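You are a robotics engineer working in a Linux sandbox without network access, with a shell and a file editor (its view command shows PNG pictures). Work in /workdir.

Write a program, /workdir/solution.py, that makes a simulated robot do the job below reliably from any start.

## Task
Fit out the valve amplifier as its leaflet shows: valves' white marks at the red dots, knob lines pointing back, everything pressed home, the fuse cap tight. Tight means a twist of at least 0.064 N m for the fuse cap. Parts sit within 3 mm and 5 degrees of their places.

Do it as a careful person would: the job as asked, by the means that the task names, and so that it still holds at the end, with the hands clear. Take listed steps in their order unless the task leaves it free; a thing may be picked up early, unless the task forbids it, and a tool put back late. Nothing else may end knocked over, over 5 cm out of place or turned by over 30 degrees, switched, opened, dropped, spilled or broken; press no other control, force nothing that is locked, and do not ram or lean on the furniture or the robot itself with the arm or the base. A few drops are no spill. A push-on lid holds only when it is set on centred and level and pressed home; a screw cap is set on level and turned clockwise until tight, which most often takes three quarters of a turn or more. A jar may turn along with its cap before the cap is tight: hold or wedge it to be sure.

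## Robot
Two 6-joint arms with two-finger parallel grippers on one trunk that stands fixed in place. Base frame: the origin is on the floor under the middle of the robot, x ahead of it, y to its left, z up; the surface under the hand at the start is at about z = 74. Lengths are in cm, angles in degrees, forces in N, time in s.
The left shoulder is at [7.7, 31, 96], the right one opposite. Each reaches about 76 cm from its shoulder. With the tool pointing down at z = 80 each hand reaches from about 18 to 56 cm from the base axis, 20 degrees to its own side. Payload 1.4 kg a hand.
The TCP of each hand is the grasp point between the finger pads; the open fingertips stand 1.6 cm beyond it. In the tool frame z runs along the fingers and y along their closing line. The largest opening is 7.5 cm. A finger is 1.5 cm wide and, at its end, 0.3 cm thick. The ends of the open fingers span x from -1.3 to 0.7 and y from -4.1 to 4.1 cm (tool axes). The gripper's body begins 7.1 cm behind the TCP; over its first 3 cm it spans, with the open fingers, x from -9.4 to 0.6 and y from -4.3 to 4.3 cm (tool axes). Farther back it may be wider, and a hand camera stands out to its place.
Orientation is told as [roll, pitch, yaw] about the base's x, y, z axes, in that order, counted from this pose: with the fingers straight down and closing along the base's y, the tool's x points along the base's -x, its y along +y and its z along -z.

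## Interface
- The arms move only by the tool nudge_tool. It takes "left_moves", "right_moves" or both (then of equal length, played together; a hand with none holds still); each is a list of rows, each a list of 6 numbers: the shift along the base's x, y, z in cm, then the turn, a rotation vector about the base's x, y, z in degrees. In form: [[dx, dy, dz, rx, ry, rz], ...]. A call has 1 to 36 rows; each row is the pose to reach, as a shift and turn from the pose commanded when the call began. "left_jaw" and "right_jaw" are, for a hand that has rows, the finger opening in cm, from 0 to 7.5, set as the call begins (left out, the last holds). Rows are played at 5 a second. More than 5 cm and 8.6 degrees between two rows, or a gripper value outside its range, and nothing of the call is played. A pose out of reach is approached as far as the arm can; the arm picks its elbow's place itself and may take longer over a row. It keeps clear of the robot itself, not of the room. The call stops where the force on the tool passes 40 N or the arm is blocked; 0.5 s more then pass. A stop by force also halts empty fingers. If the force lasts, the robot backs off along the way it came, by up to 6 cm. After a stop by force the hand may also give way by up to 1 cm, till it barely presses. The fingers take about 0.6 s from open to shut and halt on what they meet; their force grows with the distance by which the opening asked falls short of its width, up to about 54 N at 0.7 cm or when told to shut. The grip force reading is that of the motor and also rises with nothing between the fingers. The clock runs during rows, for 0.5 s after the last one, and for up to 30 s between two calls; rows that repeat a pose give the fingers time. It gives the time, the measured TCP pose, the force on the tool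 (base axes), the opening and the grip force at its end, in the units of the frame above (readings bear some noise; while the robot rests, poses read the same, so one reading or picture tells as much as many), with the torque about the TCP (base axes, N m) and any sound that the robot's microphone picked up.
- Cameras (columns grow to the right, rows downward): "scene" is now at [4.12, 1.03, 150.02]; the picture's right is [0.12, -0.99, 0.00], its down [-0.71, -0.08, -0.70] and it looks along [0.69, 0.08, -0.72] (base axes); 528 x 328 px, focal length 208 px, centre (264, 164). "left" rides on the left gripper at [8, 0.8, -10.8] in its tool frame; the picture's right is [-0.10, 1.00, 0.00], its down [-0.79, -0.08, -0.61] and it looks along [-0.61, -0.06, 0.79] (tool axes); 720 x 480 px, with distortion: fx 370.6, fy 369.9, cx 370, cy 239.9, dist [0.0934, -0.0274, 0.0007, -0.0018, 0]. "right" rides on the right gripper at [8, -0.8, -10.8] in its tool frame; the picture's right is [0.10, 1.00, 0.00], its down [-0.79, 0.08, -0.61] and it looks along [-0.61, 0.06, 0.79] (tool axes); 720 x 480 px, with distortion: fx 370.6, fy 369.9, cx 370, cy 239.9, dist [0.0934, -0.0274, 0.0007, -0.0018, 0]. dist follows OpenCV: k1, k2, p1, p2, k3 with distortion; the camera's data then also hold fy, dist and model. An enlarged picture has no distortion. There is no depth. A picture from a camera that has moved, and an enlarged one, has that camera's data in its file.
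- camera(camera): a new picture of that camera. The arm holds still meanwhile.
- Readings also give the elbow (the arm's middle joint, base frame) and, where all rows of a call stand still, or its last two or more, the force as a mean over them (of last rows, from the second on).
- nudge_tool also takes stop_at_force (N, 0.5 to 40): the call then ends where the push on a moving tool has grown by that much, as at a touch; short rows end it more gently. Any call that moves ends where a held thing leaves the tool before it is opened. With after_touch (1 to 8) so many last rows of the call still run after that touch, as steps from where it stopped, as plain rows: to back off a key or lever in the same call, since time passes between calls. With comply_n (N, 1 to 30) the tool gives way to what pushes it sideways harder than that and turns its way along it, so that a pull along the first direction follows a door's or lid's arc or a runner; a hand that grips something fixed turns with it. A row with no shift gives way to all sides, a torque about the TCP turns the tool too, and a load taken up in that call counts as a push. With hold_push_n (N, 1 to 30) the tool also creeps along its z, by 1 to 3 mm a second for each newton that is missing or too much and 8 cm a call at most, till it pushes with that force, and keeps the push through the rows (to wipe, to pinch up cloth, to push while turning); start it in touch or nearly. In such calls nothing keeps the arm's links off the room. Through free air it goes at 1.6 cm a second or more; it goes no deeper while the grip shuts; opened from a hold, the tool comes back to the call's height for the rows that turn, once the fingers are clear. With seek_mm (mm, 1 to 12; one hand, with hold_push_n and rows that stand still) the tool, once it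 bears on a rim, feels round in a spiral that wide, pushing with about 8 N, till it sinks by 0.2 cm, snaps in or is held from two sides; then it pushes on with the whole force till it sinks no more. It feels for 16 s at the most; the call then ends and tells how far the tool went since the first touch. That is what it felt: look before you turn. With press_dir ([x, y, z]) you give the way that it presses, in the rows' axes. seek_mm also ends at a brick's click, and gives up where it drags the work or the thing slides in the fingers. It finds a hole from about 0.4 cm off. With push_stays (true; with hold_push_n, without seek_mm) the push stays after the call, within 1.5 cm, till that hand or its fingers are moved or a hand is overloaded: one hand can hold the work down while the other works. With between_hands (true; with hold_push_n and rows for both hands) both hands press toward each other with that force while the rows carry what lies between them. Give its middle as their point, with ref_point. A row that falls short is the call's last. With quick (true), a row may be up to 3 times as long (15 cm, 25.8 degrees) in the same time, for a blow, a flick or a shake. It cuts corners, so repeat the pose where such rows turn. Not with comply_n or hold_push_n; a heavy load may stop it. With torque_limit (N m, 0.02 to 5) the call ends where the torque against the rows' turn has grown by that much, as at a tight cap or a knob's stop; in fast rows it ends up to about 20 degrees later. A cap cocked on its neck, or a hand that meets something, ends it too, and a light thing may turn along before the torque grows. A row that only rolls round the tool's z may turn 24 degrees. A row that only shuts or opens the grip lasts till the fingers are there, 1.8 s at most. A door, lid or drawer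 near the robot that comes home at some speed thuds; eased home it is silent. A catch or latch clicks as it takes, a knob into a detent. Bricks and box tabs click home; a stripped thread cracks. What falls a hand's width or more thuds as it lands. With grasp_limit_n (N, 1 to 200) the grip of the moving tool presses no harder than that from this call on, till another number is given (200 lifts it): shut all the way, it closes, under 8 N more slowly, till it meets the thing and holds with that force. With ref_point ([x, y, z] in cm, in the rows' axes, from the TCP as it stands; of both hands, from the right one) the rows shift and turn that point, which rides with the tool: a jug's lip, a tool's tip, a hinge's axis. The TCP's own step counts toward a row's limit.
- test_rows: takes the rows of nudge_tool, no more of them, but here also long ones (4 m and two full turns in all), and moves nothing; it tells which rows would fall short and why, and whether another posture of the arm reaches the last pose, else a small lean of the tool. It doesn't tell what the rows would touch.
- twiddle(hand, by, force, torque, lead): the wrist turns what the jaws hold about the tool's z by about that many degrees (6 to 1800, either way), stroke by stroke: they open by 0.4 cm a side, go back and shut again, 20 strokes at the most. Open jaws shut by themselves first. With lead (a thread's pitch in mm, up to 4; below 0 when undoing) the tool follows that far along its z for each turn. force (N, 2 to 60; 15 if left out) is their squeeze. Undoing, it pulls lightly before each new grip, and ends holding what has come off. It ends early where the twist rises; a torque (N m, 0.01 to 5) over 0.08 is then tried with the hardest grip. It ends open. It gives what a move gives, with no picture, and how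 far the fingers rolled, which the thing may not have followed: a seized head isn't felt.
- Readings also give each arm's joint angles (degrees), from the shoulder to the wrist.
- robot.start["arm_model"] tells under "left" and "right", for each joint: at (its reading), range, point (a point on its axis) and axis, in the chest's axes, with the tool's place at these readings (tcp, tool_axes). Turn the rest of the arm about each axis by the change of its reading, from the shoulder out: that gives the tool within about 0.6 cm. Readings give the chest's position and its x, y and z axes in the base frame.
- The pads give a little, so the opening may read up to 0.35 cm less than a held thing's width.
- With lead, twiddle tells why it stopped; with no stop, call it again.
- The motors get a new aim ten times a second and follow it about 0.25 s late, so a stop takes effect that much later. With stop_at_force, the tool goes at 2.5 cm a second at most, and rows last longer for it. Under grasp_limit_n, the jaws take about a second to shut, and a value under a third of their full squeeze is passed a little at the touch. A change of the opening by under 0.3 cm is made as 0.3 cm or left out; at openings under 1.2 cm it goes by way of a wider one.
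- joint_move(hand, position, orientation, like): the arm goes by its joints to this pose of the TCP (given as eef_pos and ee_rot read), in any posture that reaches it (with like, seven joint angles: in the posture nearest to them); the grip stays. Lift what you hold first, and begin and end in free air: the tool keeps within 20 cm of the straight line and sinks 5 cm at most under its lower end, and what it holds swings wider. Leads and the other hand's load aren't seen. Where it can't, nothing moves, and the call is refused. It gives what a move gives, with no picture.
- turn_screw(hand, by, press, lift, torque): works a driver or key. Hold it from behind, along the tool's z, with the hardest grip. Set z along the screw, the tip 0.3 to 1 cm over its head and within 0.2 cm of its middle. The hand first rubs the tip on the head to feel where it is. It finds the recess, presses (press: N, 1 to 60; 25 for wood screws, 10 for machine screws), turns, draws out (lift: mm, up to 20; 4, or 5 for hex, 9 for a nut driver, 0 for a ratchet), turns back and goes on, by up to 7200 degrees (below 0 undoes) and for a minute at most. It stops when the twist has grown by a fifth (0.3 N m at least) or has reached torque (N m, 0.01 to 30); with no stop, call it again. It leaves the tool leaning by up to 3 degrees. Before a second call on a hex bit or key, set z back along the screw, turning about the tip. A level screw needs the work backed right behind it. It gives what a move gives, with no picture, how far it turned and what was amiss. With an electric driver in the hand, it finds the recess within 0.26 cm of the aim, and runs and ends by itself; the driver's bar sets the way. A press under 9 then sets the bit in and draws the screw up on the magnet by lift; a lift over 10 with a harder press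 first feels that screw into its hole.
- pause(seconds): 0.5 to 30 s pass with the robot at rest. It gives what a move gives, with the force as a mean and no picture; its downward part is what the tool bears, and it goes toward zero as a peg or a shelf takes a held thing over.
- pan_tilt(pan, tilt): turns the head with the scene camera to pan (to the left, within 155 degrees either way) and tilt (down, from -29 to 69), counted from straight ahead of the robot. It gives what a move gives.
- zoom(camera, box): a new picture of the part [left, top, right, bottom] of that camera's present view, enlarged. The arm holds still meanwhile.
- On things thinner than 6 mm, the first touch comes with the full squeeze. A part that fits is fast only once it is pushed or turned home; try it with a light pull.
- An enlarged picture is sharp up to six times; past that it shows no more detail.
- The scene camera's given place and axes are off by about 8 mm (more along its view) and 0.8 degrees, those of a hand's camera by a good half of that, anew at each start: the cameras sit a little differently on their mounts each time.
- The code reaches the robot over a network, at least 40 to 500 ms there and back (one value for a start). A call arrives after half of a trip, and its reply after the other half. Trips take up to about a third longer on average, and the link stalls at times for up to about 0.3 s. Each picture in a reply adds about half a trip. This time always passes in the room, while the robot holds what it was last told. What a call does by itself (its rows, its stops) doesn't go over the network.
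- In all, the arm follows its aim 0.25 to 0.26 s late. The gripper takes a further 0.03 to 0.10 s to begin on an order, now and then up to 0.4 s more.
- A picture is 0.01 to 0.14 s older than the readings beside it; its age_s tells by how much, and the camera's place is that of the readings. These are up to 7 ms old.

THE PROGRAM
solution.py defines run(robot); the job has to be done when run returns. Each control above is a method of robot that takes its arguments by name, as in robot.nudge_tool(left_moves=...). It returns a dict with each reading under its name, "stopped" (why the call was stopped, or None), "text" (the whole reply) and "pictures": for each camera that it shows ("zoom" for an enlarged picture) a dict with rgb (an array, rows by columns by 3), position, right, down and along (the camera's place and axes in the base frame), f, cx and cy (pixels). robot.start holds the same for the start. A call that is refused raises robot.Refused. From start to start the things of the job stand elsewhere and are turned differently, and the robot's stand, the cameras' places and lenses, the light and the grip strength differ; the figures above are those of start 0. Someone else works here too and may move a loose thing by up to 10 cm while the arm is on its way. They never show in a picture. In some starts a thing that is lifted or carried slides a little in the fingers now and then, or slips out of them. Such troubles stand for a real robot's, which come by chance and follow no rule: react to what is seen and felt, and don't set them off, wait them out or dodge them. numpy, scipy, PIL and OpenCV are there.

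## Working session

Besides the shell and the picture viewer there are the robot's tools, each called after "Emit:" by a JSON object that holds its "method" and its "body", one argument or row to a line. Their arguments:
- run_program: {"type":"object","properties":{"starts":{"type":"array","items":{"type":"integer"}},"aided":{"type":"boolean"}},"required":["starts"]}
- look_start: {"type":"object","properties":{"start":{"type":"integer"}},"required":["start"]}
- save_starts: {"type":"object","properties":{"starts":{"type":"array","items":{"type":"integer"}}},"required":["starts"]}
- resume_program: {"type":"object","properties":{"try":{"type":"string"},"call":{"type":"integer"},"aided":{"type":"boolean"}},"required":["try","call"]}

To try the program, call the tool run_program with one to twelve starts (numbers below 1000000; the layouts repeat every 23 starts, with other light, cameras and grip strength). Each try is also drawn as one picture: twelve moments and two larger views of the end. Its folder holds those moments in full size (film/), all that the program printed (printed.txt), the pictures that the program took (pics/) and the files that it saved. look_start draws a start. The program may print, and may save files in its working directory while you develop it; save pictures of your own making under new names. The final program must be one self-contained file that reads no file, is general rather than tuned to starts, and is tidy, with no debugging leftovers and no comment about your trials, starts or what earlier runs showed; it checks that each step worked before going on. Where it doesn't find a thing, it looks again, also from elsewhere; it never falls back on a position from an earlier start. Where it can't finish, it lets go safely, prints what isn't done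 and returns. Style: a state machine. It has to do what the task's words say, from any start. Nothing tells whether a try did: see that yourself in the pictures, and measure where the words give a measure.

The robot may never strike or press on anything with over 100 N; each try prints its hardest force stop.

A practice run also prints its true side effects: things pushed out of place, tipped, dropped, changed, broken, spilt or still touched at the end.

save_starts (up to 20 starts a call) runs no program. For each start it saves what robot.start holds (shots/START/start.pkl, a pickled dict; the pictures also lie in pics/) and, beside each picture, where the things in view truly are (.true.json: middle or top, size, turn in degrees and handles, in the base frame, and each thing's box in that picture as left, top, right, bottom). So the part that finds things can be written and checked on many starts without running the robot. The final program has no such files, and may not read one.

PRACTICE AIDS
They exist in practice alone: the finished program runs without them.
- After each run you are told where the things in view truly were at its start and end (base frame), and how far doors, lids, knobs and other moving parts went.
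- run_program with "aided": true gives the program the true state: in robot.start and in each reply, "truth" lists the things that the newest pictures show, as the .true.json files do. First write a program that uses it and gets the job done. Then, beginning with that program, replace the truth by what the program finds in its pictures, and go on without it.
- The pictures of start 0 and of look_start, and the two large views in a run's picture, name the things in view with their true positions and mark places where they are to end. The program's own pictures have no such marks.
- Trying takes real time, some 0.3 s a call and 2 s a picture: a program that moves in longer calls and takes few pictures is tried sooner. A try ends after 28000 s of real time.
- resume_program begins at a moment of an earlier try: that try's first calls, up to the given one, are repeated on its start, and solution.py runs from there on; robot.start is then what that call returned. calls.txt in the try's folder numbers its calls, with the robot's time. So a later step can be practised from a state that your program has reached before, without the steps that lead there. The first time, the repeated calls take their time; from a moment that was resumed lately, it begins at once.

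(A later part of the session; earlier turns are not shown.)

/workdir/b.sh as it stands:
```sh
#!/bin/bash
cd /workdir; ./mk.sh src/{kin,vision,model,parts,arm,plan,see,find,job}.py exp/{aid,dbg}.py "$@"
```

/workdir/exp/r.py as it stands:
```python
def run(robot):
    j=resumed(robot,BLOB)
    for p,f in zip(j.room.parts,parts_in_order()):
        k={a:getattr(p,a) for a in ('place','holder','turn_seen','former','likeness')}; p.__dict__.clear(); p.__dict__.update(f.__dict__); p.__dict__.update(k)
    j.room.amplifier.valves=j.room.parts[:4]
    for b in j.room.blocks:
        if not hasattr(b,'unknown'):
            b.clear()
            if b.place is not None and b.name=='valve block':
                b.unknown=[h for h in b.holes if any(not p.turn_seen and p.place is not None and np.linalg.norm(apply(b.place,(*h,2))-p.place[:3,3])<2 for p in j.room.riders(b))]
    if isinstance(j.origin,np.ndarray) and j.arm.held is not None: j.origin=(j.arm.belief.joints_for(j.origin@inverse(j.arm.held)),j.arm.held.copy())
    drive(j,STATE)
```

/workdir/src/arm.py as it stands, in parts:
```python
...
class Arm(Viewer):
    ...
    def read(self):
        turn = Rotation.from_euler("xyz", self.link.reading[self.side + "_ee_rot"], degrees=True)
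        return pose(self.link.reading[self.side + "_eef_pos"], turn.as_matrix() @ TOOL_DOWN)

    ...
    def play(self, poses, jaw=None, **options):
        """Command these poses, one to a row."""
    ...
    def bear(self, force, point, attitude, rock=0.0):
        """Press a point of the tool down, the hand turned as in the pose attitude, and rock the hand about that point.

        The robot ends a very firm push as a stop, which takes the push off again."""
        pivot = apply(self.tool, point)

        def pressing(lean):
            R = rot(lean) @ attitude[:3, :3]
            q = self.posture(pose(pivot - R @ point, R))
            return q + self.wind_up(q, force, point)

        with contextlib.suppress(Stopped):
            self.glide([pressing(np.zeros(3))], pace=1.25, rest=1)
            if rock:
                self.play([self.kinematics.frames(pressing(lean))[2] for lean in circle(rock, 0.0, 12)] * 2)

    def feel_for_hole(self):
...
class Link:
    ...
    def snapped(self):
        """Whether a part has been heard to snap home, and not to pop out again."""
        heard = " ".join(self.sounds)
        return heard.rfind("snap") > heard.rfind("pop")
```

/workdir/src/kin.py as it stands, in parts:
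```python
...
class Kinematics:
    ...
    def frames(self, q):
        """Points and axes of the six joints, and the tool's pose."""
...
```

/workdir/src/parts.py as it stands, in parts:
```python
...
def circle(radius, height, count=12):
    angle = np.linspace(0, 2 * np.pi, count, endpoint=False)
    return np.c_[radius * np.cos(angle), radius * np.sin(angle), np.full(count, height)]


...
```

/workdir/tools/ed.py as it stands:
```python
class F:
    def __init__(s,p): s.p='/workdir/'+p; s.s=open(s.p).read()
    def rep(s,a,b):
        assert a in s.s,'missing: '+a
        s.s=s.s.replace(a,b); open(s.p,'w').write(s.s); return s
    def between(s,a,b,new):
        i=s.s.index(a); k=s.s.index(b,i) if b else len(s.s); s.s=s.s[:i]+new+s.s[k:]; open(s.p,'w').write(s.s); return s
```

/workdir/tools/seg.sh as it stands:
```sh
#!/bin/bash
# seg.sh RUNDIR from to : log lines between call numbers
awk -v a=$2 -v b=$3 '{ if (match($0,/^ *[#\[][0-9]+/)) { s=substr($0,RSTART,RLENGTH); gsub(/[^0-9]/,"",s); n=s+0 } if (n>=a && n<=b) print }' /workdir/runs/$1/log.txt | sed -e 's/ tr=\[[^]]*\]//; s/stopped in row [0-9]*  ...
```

Emit:
{"method": "run_program", "body": {
  "starts": [174,175,182,194,195,197,198,202,205,163,164,165],
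  "aided": true
}}

```text
start 174: the program ran to its end; ended at 1016 s after 726 calls; force stops 0; side effects: none; picture: runs/057_start174/film.png
truly, at the start (base frame, cm): glass fuse middle [26.5, 54.3, 76.0], turned -33.0 degrees; small driver valve middle [57.8, 21.6, 79.0], turned 0.0 degrees; black output valve middle [52.7, 26.7, 79.9], turned -15.0 degrees; black output valve middle [62.9, 26.7, 79.9], turned -85.0 degrees; red rectifier valve middle [57.8, 31.8, 79.6], turned -65.0 degrees; valve shield middle [23.5, 62.3, 78.8], turned -52.0 degrees; large knob middle [19.5, 47.1, 74.9], turned -26.0 degrees; small knob middle [44.8, 13.2, 74.9], turned -79.0 degrees; valve amplifier middle [36.8, 39.6, 79.7], turned -45.0 degrees; fuse block middle [26.5, 54.3, 74.8], turned -33.0 degrees; amplifier leaflet middle [53.5, 58.9, 87.3], turned -46.0 degrees; white f key middle [8.3, 63.4, 74.8], turned -46.0 degrees; valve block middle [57.8, 26.7, 75.0], turned -45.0 degrees; white high c key middle [4.5, 67.2, 74.8], turned -46.0 degrees
truly, at the end (base frame, cm): black output valve middle [38.8, 37.3, 84.9], turned -45.0 degrees; black output valve middle [34.7, 41.4, 84.9], turned -45.0 degrees; red rectifier valve middle [42.9, 33.2, 84.6], turned -45.0 degrees; valve shield middle [30.4, 45.7, 84.0], turned -81.0 degrees; fuse cap middle [38.5, 29.3, 81.6], turned -52.0 degrees; large knob middle [32.5, 35.4, 80.4], turned -45.0 degrees; small knob middle [28.1, 39.7, 80.4], turned -45.0 degrees; white f key middle [8.3, 63.4, 74.8], turned -46.0 degrees; white high c key middle [4.5, 67.2, 74.8], turned -46.0 degrees; black key middle [18.4, 66.5, 75.3], turned -43.0 degrees; fuse block middle [26.4, 54.2, 74.8],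 turned -33.0 degrees; white d key middle [0.6, 71.1, 74.8], turned -47.0 degrees; white a key middle [-3.2, 74.9, 74.8], turned -47.0 degrees; valve amplifier middle [36.8, 39.6, 79.7], turned -45.0 degrees
All parts are fitted.

start 175: the program ran to its end; ended at 1041 s after 695 calls; force stops 0; side effects: none; picture: runs/057_start175/film.png
truly, at the start (base frame, cm): black output valve middle [21.5, -46.0, 79.9], turned -108.0 degrees; red rectifier valve middle [26.3, -51.4, 79.6], turned -158.0 degrees; valve shield middle [58.1, -28.9, 78.8], turned -156.0 degrees; fuse cap middle [44.8, -11.0, 75.1], turned -166.0 degrees; large knob middle [35.3, -19.0, 74.9], turned -67.0 degrees; small knob middle [10.0, -63.8, 74.9], turned -167.0 degrees; valve amplifier middle [39.6, -36.8, 79.7], turned -135.0 degrees; valve block middle [21.2, -51.1, 75.0], turned -138.0 degrees; amplifier leaflet middle [59.9, -52.7, 87.3], turned -124.0 degrees; fuse block middle [52.8, -25.1, 74.8], turned -126.0 degrees
truly, at the end (base frame, cm): black output valve middle [37.3, -38.9, 84.9], turned -135.0 degrees; black output valve middle [41.5, -34.7, 84.9], turned -135.0 degrees; red rectifier valve middle [33.2, -42.9, 84.6], turned -135.0 degrees; valve shield middle [45.7, -30.4, 84.0], turned -136.0 degrees; fuse cap middle [29.3, -38.5, 81.6], turned 108.0 degrees; large knob middle [35.4, -32.5, 80.4], turned -137.0 degrees; small knob middle [39.7, -28.1, 80.4], turned -136.0 degrees; valve block middle [21.1, -51.1, 75.0], turned -138.0 degrees; valve amplifier middle [39.6, -36.8, 79.7], turned -135.0 degrees
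All parts are fitted.

start 182: the program ran to its end; ended at 865 s after 612 calls; force stops 0; side effects: none; picture: runs/057_start182/film.png
truly, at the start (base frame, cm): small driver valve middle [27.2, -62.9, 79.0], turned -74.0 degrees; black output valve middle [30.7, -56.6, 79.9], turned -89.0 degrees; black output valve middle [33.5, -66.4, 79.9], turned -159.0 degrees; red rectifier valve middle [37.0, -60.1, 79.6], turned -139.0 degrees; valve shield middle [61.2, -37.2, 78.8], turned -132.0 degrees; fuse cap middle [37.2, -15.3, 75.1], turned -165.0 degrees; large knob middle [43.6, -14.6, 74.9], turned -117.0 degrees; small knob middle [12.1, -47.3, 74.9], turned -131.0 degrees; valve block middle [32.1, -61.5, 75.0], turned -119.0 degrees; valve amplifier middle [39.6, -36.8, 79.7], turned -135.0 degrees; amplifier leaflet middle [54.0, -68.9, 87.3], turned -137.0 degrees
truly, at the end (base frame, cm): black output valve middle [37.3, -38.8, 84.9], turned -135.0 degrees; black output valve middle [41.4, -34.7, 84.9], turned -135.0 degrees; red rectifier valve middle [33.1, -42.9, 84.6], turned -135.0 degrees; valve shield middle [45.7, -30.4, 84.0], turned 155.0 degrees; fuse cap middle [29.3, -38.5, 81.6], turned 110.0 degrees; large knob middle [35.4, -32.5, 80.4], turned -136.0 degrees; small knob middle [39.7, -28.1, 80.4], turned -135.0 degrees; valve block middle [32.0, -61.5, 75.0], turned -119.0 degrees; valve amplifier middle [39.6, -36.8, 79.7], turned -135.0 degrees
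All parts are fitted.

start 194: the program ran to its end; ended at 860 s after 595 calls; force stops 0; side effects: none; picture: runs/057_start194/film.png
truly, at the start (base frame, cm): glass fuse middle [28.0, 55.9, 76.0], turned -26.0 degrees; small driver valve middle [61.1, 22.0, 79.0], turned -11.0 degrees; black output valve middle [57.0, 28.0, 79.9], turned -26.0 degrees; black output valve middle [67.0, 26.1, 79.9], turned -96.0 degrees; red rectifier valve middle [63.0, 32.0, 79.6], turned -76.0 degrees; valve shield middle [33.9, 60.6, 78.8], turned -31.0 degrees; small knob middle [46.2, 9.8, 74.9], turned -61.0 degrees; valve amplifier middle [36.8, 39.6, 79.7], turned -45.0 degrees; fuse block middle [28.0, 55.9, 74.8], turned -26.0 degrees; valve block middle [62.0, 27.0, 75.0], turned -56.0 degrees
truly, at the end (base frame, cm): black output valve middle [38.8, 37.3, 84.9], turned -45.0 degrees; black output valve middle [34.7, 41.4, 84.9], turned -45.0 degrees; red rectifier valve middle [42.9, 33.2, 84.6], turned -45.0 degrees; valve shield middle [30.4, 45.7, 84.0], turned -37.0 degrees; fuse cap middle [38.5, 29.3, 81.6], turned -39.0 degrees; large knob middle [32.5, 35.4, 80.4], turned -44.0 degrees; small knob middle [28.1, 39.7, 80.4], turned -45.0 degrees; white f key middle [8.3, 63.4, 74.8], turned -46.0 degrees; white high c key middle [4.5, 67.2, 74.8], turned -46.0 degrees; black key middle [18.4, 66.5, 75.3], turned -43.0 degrees; white d key middle [0.6, 71.1, 74.8], turned -47.0 degrees; fuse block middle [27.9, 55.9, 74.8], turned -26.0 degrees; white a key middle [-3.2, 74.9, 74.8], turned -47.0 degrees; valve amplifier middle [36.8, 39.6, 79.7], turned -45.0 degrees
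small knob: it is not where it was
All parts are fitted.

start 195: the program ran to its end; ended at 788 s after 603 calls; force stops 0; side effects: none; picture: runs/057_start195/film.png
truly, at the start (base frame, cm): small driver valve middle [14.3, -48.2, 79.0], turned -96.0 degrees; black output valve middle [19.8, -43.6, 79.9], turned -111.0 degrees; black output valve middle [18.9, -53.7, 79.9], turned 179.0 degrees; red rectifier valve middle [24.4, -49.1, 79.6], turned -161.0 degrees; valve shield middle [61.6, -30.3, 78.8], turned -126.0 degrees; fuse cap middle [51.9, -15.2, 75.1], turned -129.0 degrees; large knob middle [41.4, -13.1, 74.9], turned -59.0 degrees; small knob middle [28.5, -55.1, 74.9], turned 173.0 degrees; valve block middle [19.3, -48.7, 75.0], turned -141.0 degrees; valve amplifier middle [39.6, -36.8, 79.7], turned -135.0 degrees; amplifier leaflet middle [48.7, -63.5, 87.3], turned -136.0 degrees
truly, at the end (base frame, cm): small driver valve middle [45.7, -30.4, 83.9], turned -135.0 degrees; black output valve middle [37.3, -38.8, 84.9], turned -135.0 degrees; black output valve middle [41.4, -34.7, 84.9], turned -135.0 degrees; red rectifier valve middle [33.2, -42.9, 84.6], turned -135.0 degrees; valve shield middle [45.7, -30.4, 84.0], turned -137.0 degrees; fuse cap middle [29.4, -38.5, 81.6], turned 159.0 degrees; large knob middle [35.4, -32.5, 80.4], turned -135.0 degrees; small knob middle [39.8, -28.1, 80.4], turned -135.0 degrees; valve block middle [19.3, -48.6, 75.0], turned -141.0 degrees; valve amplifier middle [39.6, -36.7, 79.7], turned -135.0 degrees; amplifier leaflet middle [48.7, -63.5, 87.3], turned -136.0 degrees
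All parts are fitted.

start 197: the program ran to its end; ended at 828 s after 579 calls; force stops 0; side effects: none; picture: runs/057_start197/film.png
truly, at the start (base frame, cm): small driver valve middle [57.8, 21.6, 79.0], turned 0.0 degrees; black output valve middle [52.7, 26.7, 79.9], turned -15.0 degrees; black output valve middle [62.9, 26.6, 79.9], turned -85.0 degrees; red rectifier valve middle [57.8, 31.8, 79.6], turned -65.0 degrees; large knob middle [19.5, 47.1, 74.9], turned -26.0 degrees; small knob middle [44.8, 13.2, 74.9], turned -79.0 degrees; valve amplifier middle [36.8, 39.6, 79.7], turned -45.0 degrees; fuse block middle [26.5, 54.3, 74.8], turned -33.0 degrees; amplifier leaflet middle [53.5, 58.9, 87.3], turned -46.0 degrees; black key middle [10.1, 58.1, 75.3], turned -44.0 degrees; valve block middle [57.8, 26.7, 75.0], turned -45.0 degrees; white f key middle [8.3, 63.4, 74.8], turned -46.0 degrees
truly, at the end (base frame, cm): black output valve middle [38.8, 37.2, 84.9], turned -45.0 degrees; black output valve middle [34.7, 41.3, 84.9], turned -45.0 degrees; red rectifier valve middle [42.9, 33.1, 84.6], turned -45.0 degrees; valve shield middle [30.4, 45.7, 84.0], turned -83.0 degrees; fuse cap middle [38.5, 29.3, 81.6], turned -51.0 degrees; large knob middle [32.5, 35.3, 80.4], turned -45.0 degrees; small knob middle [28.1, 39.7, 80.4], turned -44.0 degrees; white f key middle [8.3, 63.4, 74.8], turned -46.0 degrees; white high c key middle [4.5, 67.2, 74.8], turned -46.0 degrees; black key middle [18.4, 66.5, 75.3], turned -43.0 degrees; fuse block middle [26.5, 54.2, 74.8], turned -33.0 degrees; white d key middle [0.7, 71.1, 74.8], turned -47.0 degrees; white a key middle [-3.2, 74.9, 74.8], turned -47.0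 degrees; valve amplifier middle [36.8, 39.6, 79.7], turned -45.0 degrees
All parts are fitted.

start 198: the program ran to its end; ended at 943 s after 629 calls; force stops 0; side effects: none; picture: runs/057_start198/film.png
truly, at the start (base frame, cm): small driver valve middle [16.1, -50.8, 79.0], turned -93.0 degrees; black output valve middle [21.5, -46.0, 79.9], turned -108.0 degrees; black output valve middle [20.9, -56.2, 79.9], turned -178.0 degrees; red rectifier valve middle [26.3, -51.4, 79.6], turned -158.0 degrees; valve shield middle [58.1, -28.9, 78.8], turned -156.0 degrees; fuse cap middle [44.8, -11.0, 75.1], turned -166.0 degrees; large knob middle [35.3, -19.0, 74.9], turned -67.0 degrees; valve block middle [21.2, -51.1, 75.0], turned -138.0 degrees; valve amplifier middle [39.6, -36.8, 79.7], turned -135.0 degrees; black key middle [58.1, -10.0, 75.3], turned -134.0 degrees; fuse block middle [52.8, -25.0, 74.8], turned -126.0 degrees; white f key middle [63.4, -8.2, 74.8], turned -136.0 degrees
truly, at the end (base frame, cm): black output valve middle [37.4, -38.8, 84.9], turned -135.0 degrees; black output valve middle [41.5, -34.7, 84.9], turned -135.0 degrees; red rectifier valve middle [33.2, -42.9, 84.6], turned -135.0 degrees; valve shield middle [45.7, -30.4, 84.0], turned -134.0 degrees; fuse cap middle [29.4, -38.5, 81.6], turned 108.0 degrees; large knob middle [35.4, -32.5, 80.4], turned -137.0 degrees; small knob middle [39.8, -28.1, 80.4], turned -135.0 degrees; valve block middle [21.2, -51.1, 75.0], turned -138.0 degrees; valve amplifier middle [39.6, -36.7, 79.7], turned -135.0 degrees
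All parts are fitted.

start 202: the program ran to its end; ended at 852 s after 510 calls; force stops 0; side effects: none; picture: runs/057_start202/film.png
truly, at the start (base frame, cm): small driver valve middle [57.6, 20.0, 79.0], turned -29.0 degrees; black output valve middle [55.7, 26.9, 79.9], turned -44.0 degrees; black output valve middle [64.5, 22.0, 79.9], turned -114.0 degrees; red rectifier valve middle [62.6, 28.9, 79.6], turned -94.0 degrees; valve shield middle [38.0, 63.4, 78.8], turned -20.0 degrees; fuse cap middle [27.3, 52.6, 75.1], turned -44.0 degrees; large knob middle [19.8, 38.2, 74.9], turned 6.0 degrees; small knob middle [46.0, 13.2, 74.9], turned -64.0 degrees; valve amplifier middle [36.8, 39.6, 79.7], turned -45.0 degrees; fuse block middle [19.3, 57.1, 74.8], turned -77.0 degrees; white f key middle [8.3, 63.4, 74.8], turned -46.0 degrees; amplifier leaflet middle [64.9, 51.8, 87.3], turned -53.0 degrees; valve block middle [60.1, 24.5, 75.0], turned -74.0 degrees; white high c key middle [4.5, 67.2, 74.8], turned -46.0 degrees
truly, at the end (base frame, cm): black output valve middle [38.8, 37.2, 84.9], turned -45.0 degrees; black output valve middle [34.7, 41.3, 84.9], turned -45.0 degrees; red rectifier valve middle [42.9, 33.1, 84.6], turned -45.0 degrees; valve shield middle [30.4, 45.7, 84.0], turned -25.0 degrees; fuse cap middle [38.5, 29.3, 81.6], turned 11.0 degrees; large knob middle [32.5, 35.4, 80.4], turned -44.0 degrees; small knob middle [28.1, 39.7, 80.4], turned -45.0 degrees; white f key middle [8.3, 63.4, 74.8], turned -46.0 degrees; fuse block middle [19.3, 57.0, 74.8], turned -77.0 degrees; white high c key middle [4.5, 67.2, 74.8], turned -46.0 degrees; black key middle [18.4, 66.5, 75.3], turned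 -43.0 degrees; white d key middle [0.7, 71.1, 74.8], turned -47.0 degrees; white a key middle [-3.2, 74.9, 74.8], turned -47.0 degrees; valve amplifier middle [36.8, 39.6, 79.7], turned -45.0 degrees
All parts are fitted.

start 205: the program ran to its end; ended at 864 s after 647 calls; force stops 0; side effects: none; picture: runs/057_start205/film.png
truly, at the start (base frame, cm): small driver valve middle [27.2, -62.9, 79.0], turned -74.0 degrees; black output valve middle [30.7, -56.6, 79.9], turned -89.0 degrees; black output valve middle [33.5, -66.4, 79.9], turned -159.0 degrees; red rectifier valve middle [37.0, -60.1, 79.6], turned -139.0 degrees; valve shield middle [61.2, -37.2, 78.8], turned -132.0 degrees; fuse cap middle [37.2, -15.3, 75.1], turned -165.0 degrees; large knob middle [43.6, -14.6, 74.9], turned -117.0 degrees; small knob middle [12.1, -47.3, 74.9], turned -131.0 degrees; valve block middle [32.1, -61.5, 75.0], turned -119.0 degrees; valve amplifier middle [39.6, -36.8, 79.7], turned -135.0 degrees; black key middle [58.1, -10.0, 75.3], turned -134.0 degrees; amplifier leaflet middle [54.0, -68.9, 87.3], turned -137.0 degrees; white f key middle [63.4, -8.3, 74.8], turned -136.0 degrees
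truly, at the end (base frame, cm): small driver valve middle [45.7, -30.4, 83.9], turned -135.0 degrees; black output valve middle [37.3, -38.8, 84.9], turned -135.0 degrees; black output valve middle [41.4, -34.8, 84.9], turned -135.0 degrees; red rectifier valve middle [33.2, -42.9, 84.6], turned -135.0 degrees; valve shield middle [45.7, -30.4, 84.0], turned 155.0 degrees; fuse cap middle [29.3, -38.5, 81.6], turned 110.0 degrees; large knob middle [35.4, -32.5, 80.4], turned -136.0 degrees; small knob middle [39.7, -28.1, 80.4], turned -135.0 degrees; valve block middle [32.0, -61.5, 75.0], turned -119.0 degrees; valve amplifier middle [39.6, -36.8, 79.7], turned -135.0 degrees
All parts are fitted.

start 163: the program ran to its end; ended at 935 s after 495 calls; force stops 0; side effects: none; picture: runs/057_start163/film.png
truly, at the start (base frame, cm): small driver valve middle [46.5, -26.2, 79.0], turned -31.0 degrees; black output valve middle [44.8, -19.2, 79.9], turned -46.0 degrees; black output valve middle [53.5, -24.4, 79.9], turned -116.0 degrees; red rectifier valve middle [51.8, -17.4, 79.6], turned -96.0 degrees; valve shield middle [63.8, 21.8, 78.8], turned -102.0 degrees; fuse cap middle [37.4, 20.3, 75.1], turned -62.0 degrees; large knob middle [49.3, 20.7, 74.9], turned -29.0 degrees; small knob middle [56.8, -34.0, 74.9], turned -163.0 degrees; black key middle [48.2, 34.0, 75.3], turned -89.0 degrees; white f key middle [50.7, 39.0, 74.8], turned -91.0 degrees; white high c key middle [50.7, 44.4, 74.8], turned -91.0 degrees; white d key middle [50.7, 49.8, 74.8], turned -92.0 degrees; white a key middle [50.7, 55.2, 74.8], turned -92.0 degrees; black key middle [60.0, 34.0, 75.3], turned -88.0 degrees; fuse block middle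 [56.9, 21.5, 74.8], turned -117.0 degrees
truly, at the end (base frame, cm): black output valve middle [53.8, -1.1, 84.9], turned -90.0 degrees; black output valve middle [53.8, 4.7, 84.9], turned -90.0 degrees; red rectifier valve middle [53.8, -6.9, 84.6], turned -90.0 degrees; valve shield middle [53.8, 10.8, 84.0], turned -108.0 degrees; fuse cap middle [48.0, -6.5, 81.6], turned -112.0 degrees; large knob middle [48.0, 2.0, 80.4], turned -91.0 degrees; small knob middle [48.0, 8.2, 80.4], turned -90.0 degrees; black key middle [48.2, 34.0, 75.3], turned -89.0 degrees; white f key middle [50.7, 39.0, 74.8], turned -91.0 degrees; white high c key middle [50.7, 44.4, 74.8], turned -91.0 degrees; white d key middle [50.7, 49.8, 74.8], turned -92.0 degrees; white a key middle [50.7, 55.2, 74.8], turned -92.0 degrees; valve block middle [49.0, -21.8, 75.0], turned -76.0 degrees; black key middle [60.0, 34.0, 75.3], turned -88.0 degrees
All parts are fitted.

start 164: the program ran to its end; ended at 793 s after 556 calls; force stops 0; side effects: none; picture: runs/057_start164/film.png
truly, at the start (base frame, cm): small driver valve middle [45.4, -24.7, 79.0], turned -53.0 degrees; black output valve middle [46.4, -17.5, 79.9], turned -68.0 degrees; black output valve middle [52.6, -25.6, 79.9], turned -138.0 degrees; red rectifier valve middle [53.5, -18.5, 79.6], turned -118.0 degrees; valve shield middle [61.5, 25.5, 78.8], turned -95.0 degrees; fuse cap middle [55.1, 27.5, 75.1], turned -61.0 degrees; large knob middle [43.8, 20.9, 74.9], turned -38.0 degrees; small knob middle [49.6, -35.7, 74.9], turned -164.0 degrees; black key middle [48.2, 34.0, 75.3], turned -89.0 degrees; white high c key middle [50.7, 44.4, 74.8], turned -91.0 degrees; white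 f key middle [50.7, 39.0, 74.8], turned -91.0 degrees; white d key middle [50.7, 49.8, 74.8], turned -92.0 degrees; white a key middle [50.7, 55.2, 74.8], turned -92.0 degrees; black key middle [60.0, 34.0, 75.3], turned -88.0 degrees; valve block middle [49.5, -21.6, 75.0], turned -98.0 degrees; fuse block middle [54.0, 21.7, 74.8], turned -86.0 degrees
truly, at the end (base frame, cm): black output valve middle [53.8, -1.1, 84.9], turned -90.0 degrees; black output valve middle [53.8, 4.7, 84.9], turned -90.0 degrees; red rectifier valve middle [53.8, -6.9, 84.6], turned -90.0 degrees; valve shield middle [53.8, 10.8, 84.0], turned -100.0 degrees; fuse cap middle [48.0, -6.5, 81.6], turned -67.0 degrees; large knob middle [48.0, 2.0, 80.4], turned -90.0 degrees; small knob middle [48.0, 8.2, 80.4], turned -90.0 degrees; black key middle [48.2, 34.0, 75.3], turned -89.0 degrees; white f key middle [50.7, 39.0, 74.8], turned -91.0 degrees; white high c key middle [50.7, 44.4, 74.8], turned -91.0 degrees; white d key middle [50.7, 49.8, 74.8], turned -92.0 degrees; white a key middle [50.7, 55.2, 74.8], turned -92.0 degrees; valve block middle [49.3, -21.6, 75.0], turned -97.0 degrees; black key middle [60.0, 34.0, 75.3], turned -88.0 degrees; fuse block middle [53.8, 21.5, 74.8], turned -86.0 degrees
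All parts are fitted.

start 165: the program ran to its end; ended at 754 s after 529 calls; force stops 0; side effects: none; picture: runs/057_start165/film.png
truly, at the start (base frame, cm): small driver valve middle [52.9, -26.5, 79.0], turned -36.0 degrees; black output valve middle [51.8, -19.4, 79.9], turned -51.0 degrees; black output valve middle [60.0, -25.4, 79.9], turned -121.0 degrees; red rectifier valve middle [58.9, -18.3, 79.6], turned -101.0 degrees; valve shield middle [62.4, 21.6, 78.8], turned -106.0 degrees; fuse cap middle [35.5, 20.9, 75.1], turned -111.0 degrees; large knob middle [41.4, 12.5, 74.9], turned -23.0 degrees; small knob middle [42.7, -26.0, 74.9], turned -137.0 degrees; black key middle [48.2, 34.0, 75.3], turned -89.0 degrees; white high c key middle [50.7, 44.4, 74.8], turned -91.0 degrees; white f key middle [50.7, 39.0, 74.8], turned -91.0 degrees; white d key middle [50.7, 49.8, 74.8], turned -92.0 degrees; white a key middle [50.7, 55.2, 74.8], turned -92.0 degrees; fuse block middle [55.3, 26.6, 74.8], turned -67.0 degrees; black key middle [60.0, 34.0, 75.3], turned -88.0 degrees
truly, at the end (base frame, cm): glass fuse middle [48.0, -6.5, 80.8], turned -78.0 degrees; black output valve middle [53.8, -1.1, 84.9], turned -90.0 degrees; black output valve middle [53.8, 4.7, 84.9], turned -90.0 degrees; red rectifier valve middle [53.8, -6.9, 84.6], turned -90.0 degrees; valve shield middle [53.8, 10.8, 84.0], turned -97.0 degrees; fuse cap middle [48.0, -6.5, 81.6], turned -160.0 degrees; large knob middle [48.0, 2.0, 80.4], turned -90.0 degrees; small knob middle [48.0, 8.2, 80.4], turned -90.0 degrees; black key middle [48.2, 34.0, 75.3], turned -89.0 degrees; white f key middle [50.7, 39.0, 74.8], turned -91.0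 degrees; white high c key middle [50.7, 44.4, 74.8], turned -91.0 degrees; white d key middle [50.7, 49.8, 74.8], turned -92.0 degrees; white a key middle [50.7, 55.2, 74.8], turned -92.0 degrees; fuse block middle [55.2, 26.6, 74.8], turned -67.0 degrees; valve block middle [55.7, -22.4, 75.0], turned -81.0 degrees; black key middle [60.0, 34.0, 75.3], turned -88.0 degrees
All parts are fitted.
```

```bash
cd /workdir; python3 tools/sum.py 057
```

```text
057_start163 looks 0  | driver insp1 | cap 9 0.03 0.06 0.29 0.35
     #45 held rectifier 0.82 [-0.54, 0.03, 0.17, 1.47, 2.75, 4.92]
     #46 held rectifier 0.89 [-0.48, 0.06, 0.14, 2.19, 1.11, 4.98]
057_start164 looks 0  | rectifier insp1 | cap 12 0.07 0.11 0.31 0.34
057_start165 looks 0  | driver insp1 | cap 9 0.02 0.0 0.38 0.46
057_start174 looks 10  | rectifier pr1 | output R pr1 | output L ins1 pr1 | driver pr1 | shield ins2 | large knob pr1 aside1 | cap 10 0.04 0.07 0.29 0.26
057_start175 looks 1  | rectifier ins1 pr1 insp2 | output R pr1 | output L pr1 | shield ins2 | small knob ins2 pr1 | large knob ins1 pr4 | cap 18 0.03 0.13 0.26 0.28
057_start182 looks 1  | rectifier pr1 | output L pr1 | driver insp1 | shield ins1 | small knob aside1 | cap 16 0.05 0.02 0.4 0.45
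057_start194 looks 4  | rectifier insp1 | output R pr1 | output L pr1 | small knob pr1 | large knob pr1 aside1 | cap 10 0.07 0.09 0.53 0.53
     #473 TROUBLE reach small knob Trouble('it is not where it was')
057_start195 looks 1  | rectifier pr1 | output R insp2 | output L pr1 | shield ins1 | large knob pr1 | cap 16 -0.02 -0.03 0.33 0.32
     #243 slid shield 1.00 [0.68, -0.01, -3.12, -0.16, -6.46, -0.07]
     #244 held shield 0.58 [0.23, 0.01, -0.11, 0.49, -2.05, 0.05]
     #245 held shield 0.90 [0.66, -0.01, -3.1, -0.15, -6.26, -0.05]
057_start197 looks 2  | rectifier pr1 | output R pr1 | output L pr1 | shield ins1 | small knob pr1 | large knob pr1 aside1 | cap 10 0.04 0.01 0.29 0.26
     #184 slid output L 1.00 [0.44, -0.09, -0.05, -1.11, -5.53, -0.75]
     #186 held output L 0.85 [0.34, -0.04, 0.04, -1.04, -5.96, 0.24]
057_start198 looks 4  | rectifier ins1 pr1 insp2 | output R pr1 | output L pr1 | driver insp1 | fuse ins1 | small knob pr1 insp1 | large knob pr1 | cap 17 0.02 0.02 0.15 0.34
     #564 slid small knob 1.00 [0.58, 0.0, 0.33, -0.39, -1.74, 0.83]
     #565 held small knob 0.91 [0.54, -0.01, 0.34, -0.59, -1.54, 1.97]
     #566 held small knob 0.90 [0.55, -0.01, 0.34, -0.6, -1.56, 2.08]
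057_start202 looks 0  | rectifier insp1 | output L pr1 | small knob ins1 | large knob pr1 aside1 | cap 8 0.05 0.03 0.35 0.39
057_start205 looks 5  | rectifier pr1 | output L pr1 | driver insp1 | small knob pr1 aside1 | cap 16 0.01 0.01 0.39 0.41
```

```bash
cd /workdir && grep -n "press large" runs/057_start175/log.txt | head -3; W=150 tools/seg.sh 057_start175 655 695 | grep -v "sight amp"
```

```text
825:[629] press large knob t=943 cpu=93 
893:[682] press large knob t=1017 cpu=97 
 #655 nudge6 p=[ 34.79 -30.61 83.38] Fz=2 Mz=0.01 o=4.27/0.1 T(35.4, -32.5, 80.4)/-50/0 
 #656 sight large knob 0.81/270 dtool=[ 0.02 0. 0.01 -0. -0.04 -0. ] at=[ 36.03 -32.02 79.49] -50 d=[-0.02 -0.01 -0. -0.27] T(35.4, -32.5, 80.4)/-50/0
 #657 nudge8 p=[ 35.43 -31.54 81.3 ] Fz=1 Mz=0.01 o=4.27/0.1 T(35.4, -32.5, 80.4)/-50/0 
 #658 nudge1 p=[ 35.45 -31.55 81.19] Fz=0 Mz=0.02 o=4.27/0.1 T(35.4, -32.5, 80.4)/-50/0 
 #659 nudge1 p=[ 35.69 -31.51 81.24] Fz=2 Mz=0.0 o=4.27/0.1 T(35.4, -32.5, 80.4)/-50/0 
 #660 sight large knob 0.90/269 dtool=[ 0.01 -0. 0.01 -0.01 -0.03 -0.02] at=[ 36.01 -32.02 79.49] -50 d=[-0.01 0. -0. 0.28] T(35.4, -32.5, 80.4)/-50/0
 #661 nudge1 p=[ 35.58 -31.55 81.24] Fz=-0 Mz=-0.06 o=4.27/0.1 T(35.4, -32.5, 80.4)/-50/0 
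[661] grasp large knob 
 #662 nudge8 p=[ 35.57 -31.49 81.22] Fz=0 Mz=0.01 o=2.74/54.7 T(35.4, -32.5, 80.4)/-50/0 
[662] lift large knob 
 #663 nudge2 off=[ 0.03 0. 0. 0.22 0.22 -2.26] Fz=1 Mz=-0.38 o=2.74/55.1 T(35.4, -32.5, 80.4)/-49/0 
 #664 nudge11 off=[-0.13 -0.14 4.14 0.26 0.51 -1.99] Fz=-2 Mz=0.0 o=2.74/54.8 T(35.1, -32.5, 84.5)/-49/0 heard: pop
[664] survey large knob 
 #665 nudge13 off=[ -3.26 -27.52 17.82 11.63 32.78 -34.52] Fz=-1 Mz=-0.02 o=2.74/55.1 T(13.6, -50.1, 98.0)/-82/34 
 #666 pan_t0 off=[ -3.25 -27.52 17.83 11.63 32.78 -34.52] Fz=-1 Mz=-0.01 o=2.74/54.9 T(13.6, -50.1, 98.0)/-82/34 
 #668 outlook scene eye=[ 2.61 -5.25 147.79]
 #669 measure amplifier guess=[ 40.14 -36.24] -> [ 40.15 -36.26] -45 s=0.86/581 like=0.73 m=1 0.1s
[669] carry large knob 
 #670 nudge13 off=[-0.41 -0.27 4.1 -0. 0.59 0.17] Fz=-1 Mz=0.04 o=2.74/54.9 T(34.9, -32.4, 84.5)/-47/1 
 #672 held large knob 0.99/0 dheld=[-0.06 -0.02 -0.04 -0.54 -0.57 -1.4 ] off=[-0.42 -0.28 4.09 -0.46 -0.03 -1.38]
[672] align large knob 
 #673 nudge4 off=[ 0.1 0.08 1.83 -0.61 0.51 0.04] Fz=1 Mz=-0.04 o=2.74/55.0 T(35.5, -32.5, 82.3)/-45/1 
 #674 nudge1 off=[ 0.1 0.09 1.82 -0.37 0.52 -0.21] Fz=-0 Mz=-0.03 o=2.74/54.9 T(35.6, -32.5, 82.3)/-45/1 
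 #675 nudge1 off=[ 0.17 0.28 1.85 -0.03 0.35 -0.1 ] Fz=0 Mz=0.03 o=2.74/55.1 T(35.7, -32.4, 82.3)/-45/0 
 #676 nudge1 off=[ 0.14 0.17 1.79 -0.19 0.34 -0.1 ] Fz=-0 Mz=-0.01 o=2.74/55.4 T(35.7, -32.4, 82.3)/-45/0 
 #678 held large knob 0.99/0 dheld=[ 0. -0. 0. -0.01 -0.06 0.06] off=[ 0.12 0.24 1.81 -0.15 0.33 0.14]
 #679 nudge1 off=[ 0.1 0.2 1.8 -0.25 0.32 -0.01] Fz=-1 Mz=0.01 o=2.74/54.9 T(35.6, -32.5, 82.3)/-45/0 
[680] insert large knob 
 #681 nudge6 off=[-0.06 -0.06 0.78 -1.52 1.51 -0.34] Fz=1 Mz=-0.03 o=2.74/55.6 T(35.4, -32.5, 81.3)/-46/2 
 #682 height 0.82 read 0.78 at 1.25 N T(35.4, -32.5, 81.3)/-46/2
[682] press large knob 
 #683 nudge4 off=[-0.66 -0.2 -0.35 -0.3 1.82 -0.14] Fz=14 Mz=-0.01 o=2.74/55.4 T(35.3, -32.5, 80.5)/-46/1 
 #684 nudge6 off=[-0.15 0.03 0.04 0.18 0.54 -0.41] Fz=2 Mz=0.01 o=2.74/54.7 T(35.4, -32.5, 80.6)/-46/2 
 #685 nudge2 off=[-0.08 0.03 0.11 0.18 0.44 -0.5 ] Fz=1 Mz=-0.05 o=2.74/55.1 T(35.4, -32.5, 80.6)/-46/2 
 #687 held large knob 0.99/0 dheld=[ 0.03 0. 0.01 0.19 -1.74 0.14] off=[-0.03 0.01 0.11 0.37 -1.28 -0.43]
 #688 nudge4 off=[-0.48 -0.21 -0.34 -0.11 0.91 -0.02] Fz=19 Mz=-0.03 o=2.74/54.9 T(35.3, -32.5, 80.5)/-45/0 
 #689 nudge24 off=[-0.38 -0.24 -0.48 1.08 -0.01 -0.7 ] Fz=14 Mz=-0.5 o=2.75/55.3 T(35.4, -32.5, 80.4)/-47/0 heard: snap
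 #690 nudge7 off=[ 0.02 -0.05 -0.11 1.36 -1.01 -0.87] Fz=2 Mz=-0.17 o=2.75/55.3 T(35.4, -32.5, 80.4)/-47/0 
 #691 nudge2 off=[ 0.04 -0.06 -0.09 1.27 -1.12 -0.91] Fz=1 Mz=-0.08 o=2.75/54.6 T(35.4, -32.5, 80.4)/-47/0 
[691] release large knob 
 #692 nudge4 off=[ 0.08 0. -0.07 1.27 -1.22 -0.91] Fz=1 Mz=-0.04 o=3.74/0.1 T(35.4, -32.5, 80.4)/-47/0 
 #693 nudge5 p=[ 35.57 -31.76 84.75] Fz=-2 Mz=-0.03 o=3.74/0.0 T(35.4, -32.5, 80.4)/-47/0 
[693] check large knob 
 #694 seated large knob 0.85/271 off=[-0.02 -0.01 -0.03 0.23 0.17 -1.41] T(35.4, -32.5, 80.4)/-47/0
[694] finish large knob 
 #695 nudge13 p=[ 14.14 -49.37 99.12] Fz=-3 Mz=-0.03 o=3.74/0.1 T(35.4, -32.5, 80.4)/-47/0 
```

```bash
cd /workdir && W=150 tools/seg.sh 057_start175 627 653 | grep -v "sight amp" | grep -v "nudge2 " | cut -c1-130; cat tools/blob.py
```

```text
 #627 held large knob 1.00/0 dheld=[-0. -0. 0. 0.02 -0.01 0.04] off=[ 0.16 0.18 1.8 0.09 0.26 -0.18]
[627] insert large knob 
 #628 nudge7 off=[-0.09 -0.05 0.77 -1.13 1.48 -0.08] Fz=0 Mz=0.02 o=2.74/54.6 T(35.4, -32.5, 81.2)/-45/2 
 #629 height 0.77 read 0.77 at 1.25 N T(35.4, -32.5, 81.2)/-45/2
[629] press large knob 
 #630 nudge4 off=[-0.76 -0.09 -0.33 0.24 1.97 0.11] Fz=13 Mz=0.03 o=2.74/55.0 T(35.3, -32.5, 80.5)/-45/3 
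 #631 nudge6 off=[-0.23 0.08 0.08 0.62 0.69 0.01] Fz=3 Mz=0.04 o=2.74/55.1 T(35.4, -32.5, 80.6)/-45/3 
 #634 held large knob 1.00/0 dheld=[ 0.08 0. 0.01 -0.01 -3.74 0.24] off=[-0.03 0.02 0.14 0.57 -2.99 0.03]
 #635 nudge4 off=[-0.44 -0.21 -0.31 -0.62 0.34 -0.11] Fz=18 Mz=0.06 o=2.74/55.0 T(35.3, -32.5, 80.5)/-45/1 
 #636 nudge24 off=[-0.38 -0.27 -0.35 0.94 0.29 0.17] Fz=17 Mz=-0.24 o=2.74/54.4 T(35.3, -32.5, 80.5)/-45/1 
 #637 nudge6 off=[ 0. -0.09 0.01 1.21 -0.7 -0.01] Fz=5 Mz=-0.1 o=2.74/54.9 T(35.3, -32.5, 80.5)/-45/1 
 #640 held large knob 1.00/0 dheld=[-0.02 -0.01 0.01 -0.27 0.67 -0.21] off=[-0.03 -0.03 0.09 0.93 -0.06 -0.05]
 #641 nudge4 off=[-0.92 -0.44 -0.83 -0.19 1.77 0.26] Fz=21 Mz=0.0 o=2.74/54.9 T(35.3, -32.5, 80.5)/-45/1 
 #642 nudge8 off=[-0.09 -0.01 0.02 0.64 0.01 -0.1 ] Fz=7 Mz=-0.1 o=2.74/54.8 T(35.4, -32.5, 80.5)/-46/1 
 #645 held large knob 0.99/0 dheld=[-0. -0. 0. -0.01 0.06 -0.03] off=[-0.03 -0.03 0.09 0.48 -0.09 -0.25]
 #646 nudge4 off=[-0.66 -0.2 -0.41 0.09 1.09 0.07] Fz=19 Mz=-0.01 o=2.74/55.2 T(35.3, -32.5, 80.5)/-46/0 
 #647 nudge24 off=[-0.32 -0.28 -0.62 2.21 -0.73 -0.74] Fz=14 Mz=-0.56 o=2.77/54.9 T(35.4, -32.5, 80.4)/-49/0 heard: snap
 #648 nudge7 off=[ 0.04 -0.04 -0.24 2.44 -1.74 -0.9 ] Fz=5 Mz=-0.36 o=2.77/54.5 T(35.4, -32.5, 80.4)/-49/0 
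[649] release large knob 
 #650 nudge4 off=[ 0.16 0.02 -0.17 2.44 -2.05 -0.88] Fz=1 Mz=-0.09 o=3.76/0.0 T(35.4, -32.5, 80.4)/-50/0 
 #651 nudge5 p=[ 35.68 -31.8 84.69] Fz=-3 Mz=-0.04 o=3.77/0.0 T(35.4, -32.5, 80.4)/-50/0 
[651] check large knob 
 #652 seated large knob 0.81/270 off=[-0.03 -0.01 -0.02 0.22 0.24 -4.13] T(35.4, -32.5, 80.4)/-50/0
[652] retake large knob 
[652] approach large knob ('right', 30, 0, 0, 3.8, None)
 #653 nudge3 p=[ 33.09 -28.99 87.04] Fz=-1 Mz=0.04 o=4.27/0.0 T(35.4, -32.5, 80.4)/-50/0 
exec(open('/workdir/tools/lib.py').read()); import base64
run=find_run(sys.argv[1])
k=[k for k in kept(run) if k['kind']=='state' and k['n']==int(sys.argv[2])][int(sys.argv[3]) if len(sys.argv)>3 else 0]
print(run,k['name'],k['part'],len(k['job'])); open('exp/blob.py','w').write('BLOB=%r\nSTATE=%r\nOFFSET=%d\n'%(base64.b64encode(k['job']).decode(),k['name'],k['n']+OFF.get(run[5:8],0)))
```

```bash
cd /workdir && cat > /tmp/e.py <<'EOF'
exec(open('/workdir/tools/ed.py').read())
F('src/arm.py').rep('''            if rock:
                self.play([self.kinematics.frames(pressing(lean))[2] for lean in circle(rock, 0.0, 12)] * 2)
''','''            for leans in np.split(circle(rock, 0.0, 12), 6) * (2 if rock else 0):
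                if not self.link.snapped():
                    self.play([self.kinematics.frames(pressing(lean))[2] for lean in leans])
''')
F('src/arm.py').rep('''        The robot ends a very firm push as a stop, which takes the push off again."""''','''        Rocking ends at a snap, as it would twist a part that is fast. The robot ends a very firm push as a stop."""''')
EOF
python3 /tmp/e.py; python3 tools/blob.py 057:175 629; cat > exp/u.py <<'EOF'
UNTIL=lambda j,name: name in ("choose","retake","finish")
EOF
./b.sh exp/blob.py exp/u.py exp/r.py
```

```text
runs/057_start175 press large knob 41338
```

Emit:
{"method": "resume_program", "body": {
  "try": "057_start175",
  "call": 629,
  "aided": true
}}

```text
start 175: the program ran to its end; ended at 962 s after 15 calls; force stops 0; side effects: none; picture: runs/058_start175/film.png
truly, at the start (base frame, cm): black output valve middle [21.5, -46.0, 79.9], turned -108.0 degrees; red rectifier valve middle [26.3, -51.4, 79.6], turned -158.0 degrees; valve shield middle [58.1, -28.9, 78.8], turned -156.0 degrees; fuse cap middle [44.8, -11.0, 75.1], turned -166.0 degrees; large knob middle [35.3, -19.0, 74.9], turned -67.0 degrees; small knob middle [10.0, -63.8, 74.9], turned -167.0 degrees; valve amplifier middle [39.6, -36.8, 79.7], turned -135.0 degrees; valve block middle [21.2, -51.1, 75.0], turned -138.0 degrees; amplifier leaflet middle [59.9, -52.7, 87.3], turned -124.0 degrees; fuse block middle [52.8, -25.1, 74.8], turned -126.0 degrees
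truly, at the end (base frame, cm): black output valve middle [37.3, -38.9, 84.9], turned -135.0 degrees; black output valve middle [41.5, -34.8, 84.9], turned -135.0 degrees; red rectifier valve middle [33.2, -42.9, 84.6], turned -135.0 degrees; valve shield middle [45.7, -30.4, 84.0], turned -136.0 degrees; fuse cap middle [29.3, -38.5, 81.6], turned 108.0 degrees; large knob middle [35.4, -32.5, 80.4], turned -136.0 degrees; small knob middle [39.7, -28.1, 80.4], turned -136.0 degrees; valve amplifier middle [39.6, -36.8, 79.7], turned -135.0 degrees; fuse block middle [52.6, -25.2, 74.8], turned -126.0 degrees; valve block middle [21.1, -51.1, 75.0], turned -138.0 degrees; amplifier leaflet middle [59.9, -52.7, 87.3], turned -124.0 degrees; black key middle [58.1, -10.0, 75.3], turned -134.0 degrees; black key middle [66.5, -18.4, 75.3], turned -133.0 degrees; white f key middle [63.4, -8.3, 74.8], turned -136.0 degrees; white high c key middle [67.2, -4.5, 74.8], turned -136.0 degrees
```

```bash
cd /workdir && W=150 tools/seg.sh 058_start175 627 660 | grep -v "sight amp" | cut -c1-140
```

```text
[629] press large knob 
 #630 nudge4 off=[-0.81 -0.14 -0.36 0.14 2.05 -0.04] Fz=13 Mz=-0.01 o=2.74/54.8 T(35.3, -32.5, 80.5)/-46/2 
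 #631 nudge7 off=[-0.22 0.1 0.05 0.7 0.79 -0.15] Fz=4 Mz=-0.02 o=2.74/55.2 T(35.4, -32.5, 80.6)/-46/2 
 #632 nudge2 off=[-0.16 0.06 0.11 0.7 0.69 -0.24] Fz=1 Mz=0.01 o=2.74/54.7 T(35.4, -32.5, 80.6)/-46/2 
 #634 held large knob 0.99/0 dheld=[ 0.05 0. 0.01 0.03 -2.6 0.12] off=[-0.04 0.02 0.12 0.77 -1.9 -0.32]
 #635 nudge4 off=[-0.47 -0.22 -0.32 -0.37 0.66 -0.02] Fz=17 Mz=0.04 o=2.74/54.5 T(35.3, -32.5, 80.5)/-45/1 
 #636 nudge2 off=[-0.39 -0.25 -0.32 -0.33 1.49 0.34] Fz=17 Mz=-0.08 o=2.74/54.8 T(35.3, -32.5, 80.5)/-45/0 
 #637 nudge2 off=[-0.45 -0.18 -0.34 -1.03 1.6 -0.3 ] Fz=17 Mz=0.15 o=2.74/55.0 T(35.4, -32.5, 80.6)/-46/1 
 #638 nudge2 off=[-0.55 -0.05 -0.37 -1.31 1.05 -0.22] Fz=18 Mz=0.03 o=2.74/55.0 T(35.4, -32.5, 80.5)/-46/1 
 #639 nudge2 off=[-0.62 -0.2 -0.52 -0.4 -0.18 -0.17] Fz=18 Mz=-0.03 o=2.74/55.3 T(35.4, -32.5, 80.4)/-46/0 heard: snap
 #640 nudge6 off=[-0.07 0.05 -0.08 -0.02 -1.26 -0.4 ] Fz=2 Mz=0.01 o=2.74/55.0 T(35.4, -32.5, 80.4)/-46/0 
 #641 nudge2 off=[-0. -0.02 -0.08 -0.01 -1.36 -0.5 ] Fz=1 Mz=-0.02 o=2.74/54.7 T(35.4, -32.5, 80.4)/-46/0 
[641] release large knob 
 #642 nudge4 off=[-0.01 -0.03 -0.08 -0.02 -1.36 -0.6 ] Fz=0 Mz=0.03 o=3.74/0.1 T(35.4, -32.5, 80.4)/-46/0 
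 #643 nudge5 p=[ 35.58 -31.69 84.73] Fz=-3 Mz=0.0 o=3.74/0.0 T(35.4, -32.5, 80.4)/-46/0 
[643] check large knob 
 #644 seated large knob 0.80/271 off=[-0.03 -0.01 -0.03 0.08 0.38 -0.99] T(35.4, -32.5, 80.4)/-46/0
[644] finish large knob 
```

```bash
cd /workdir && grep -n "TROUBLE" runs/051_start133/log.txt | head -12 | cut -c1-150; grep "large knob" runs/051_start133/log.txt | grep -v nudge | cut -c1-190 | head -14; grep -o "T([0-9., -]*)" runs/051_start133/log.txt | tail -1; cat runs/051_start133/printed.txt | tail -12
```

```text
732:TROUBLE reach large knob Trouble('it is not where it was')
810:TROUBLE choose large knob Trouble('it is not to be found')
886:TROUBLE choose large knob Trouble('it is not to be found')
962:TROUBLE choose large knob Trouble('it is not to be found')
1039:TROUBLE choose large knob Trouble('it is not to be found')
1116:TROUBLE choose large knob Trouble('it is not to be found')
1193:TROUBLE choose large knob Trouble('it is not to be found')
  #28 measure large knob guess=[21.75 37.1 ] -> [21.44 37.3 ] 45 s=0.48/285 like=0.80 m=0 0.2s
  #42 measure large knob guess=[67.78 37.58] -> [66.79 37.54] 44 s=0.26/274 like=0.23 m=0 0.2s
  #53 measure large knob guess=[67.14 38.21] -> [66.27 37.39] 51 s=0.33/274 like=0.25 m=0 0.2s
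  #58 measure large knob guess=[21.75 37.1 ] -> [21.45 37.33] 96* s=0.96/298 like=0.99 m=1 0.3s
[534] approach large knob t=720 cpu=96 ('left', -25, -150, -150, 6.3, array([42.67, 14.74]))
  #536 sight large knob 0.82/302 dtool=[-0.01 -0.01 -0.03  0.   -0.06  0.  ] at=[21.5  37.28 74.02] 96 d=[ 0.05 -0.05  0.02 -0.01] T(19.8, 38.2, 74.9)/96/0  0.0s
[536] reach large knob t=726 cpu=96 
  #538 sight large knob 0.15/252 dtool=[-0.   -0.   -0.   -0.01  0.01 -0.  ] at=[21.5  37.28 74.02] 96 d=[0. 0. 0. 0.] T(10.2, 40.6, 74.9)/100/0  0.2s
TROUBLE reach large knob Trouble('it is not where it was')
[538] recover large knob t=728 cpu=96 
[542] survey large knob t=733 cpu=96 
[547] search large knob t=740 cpu=97 
[551] search large knob t=744 cpu=98 
  #556 measure large knob guess=[67.78 37.15] -> [66.64 37.25] 40 s=0.24/273 like=0.20 m=0 0.2s
T(10.2, 40.6, 74.9)
large knob: it is not where it was
large knob: it is not to be found
large knob: it is not to be found
large knob: it is not to be found
large knob: it is not to be found
large knob: it is not to be found
large knob: it is not to be found
Not fitted: large knob
```

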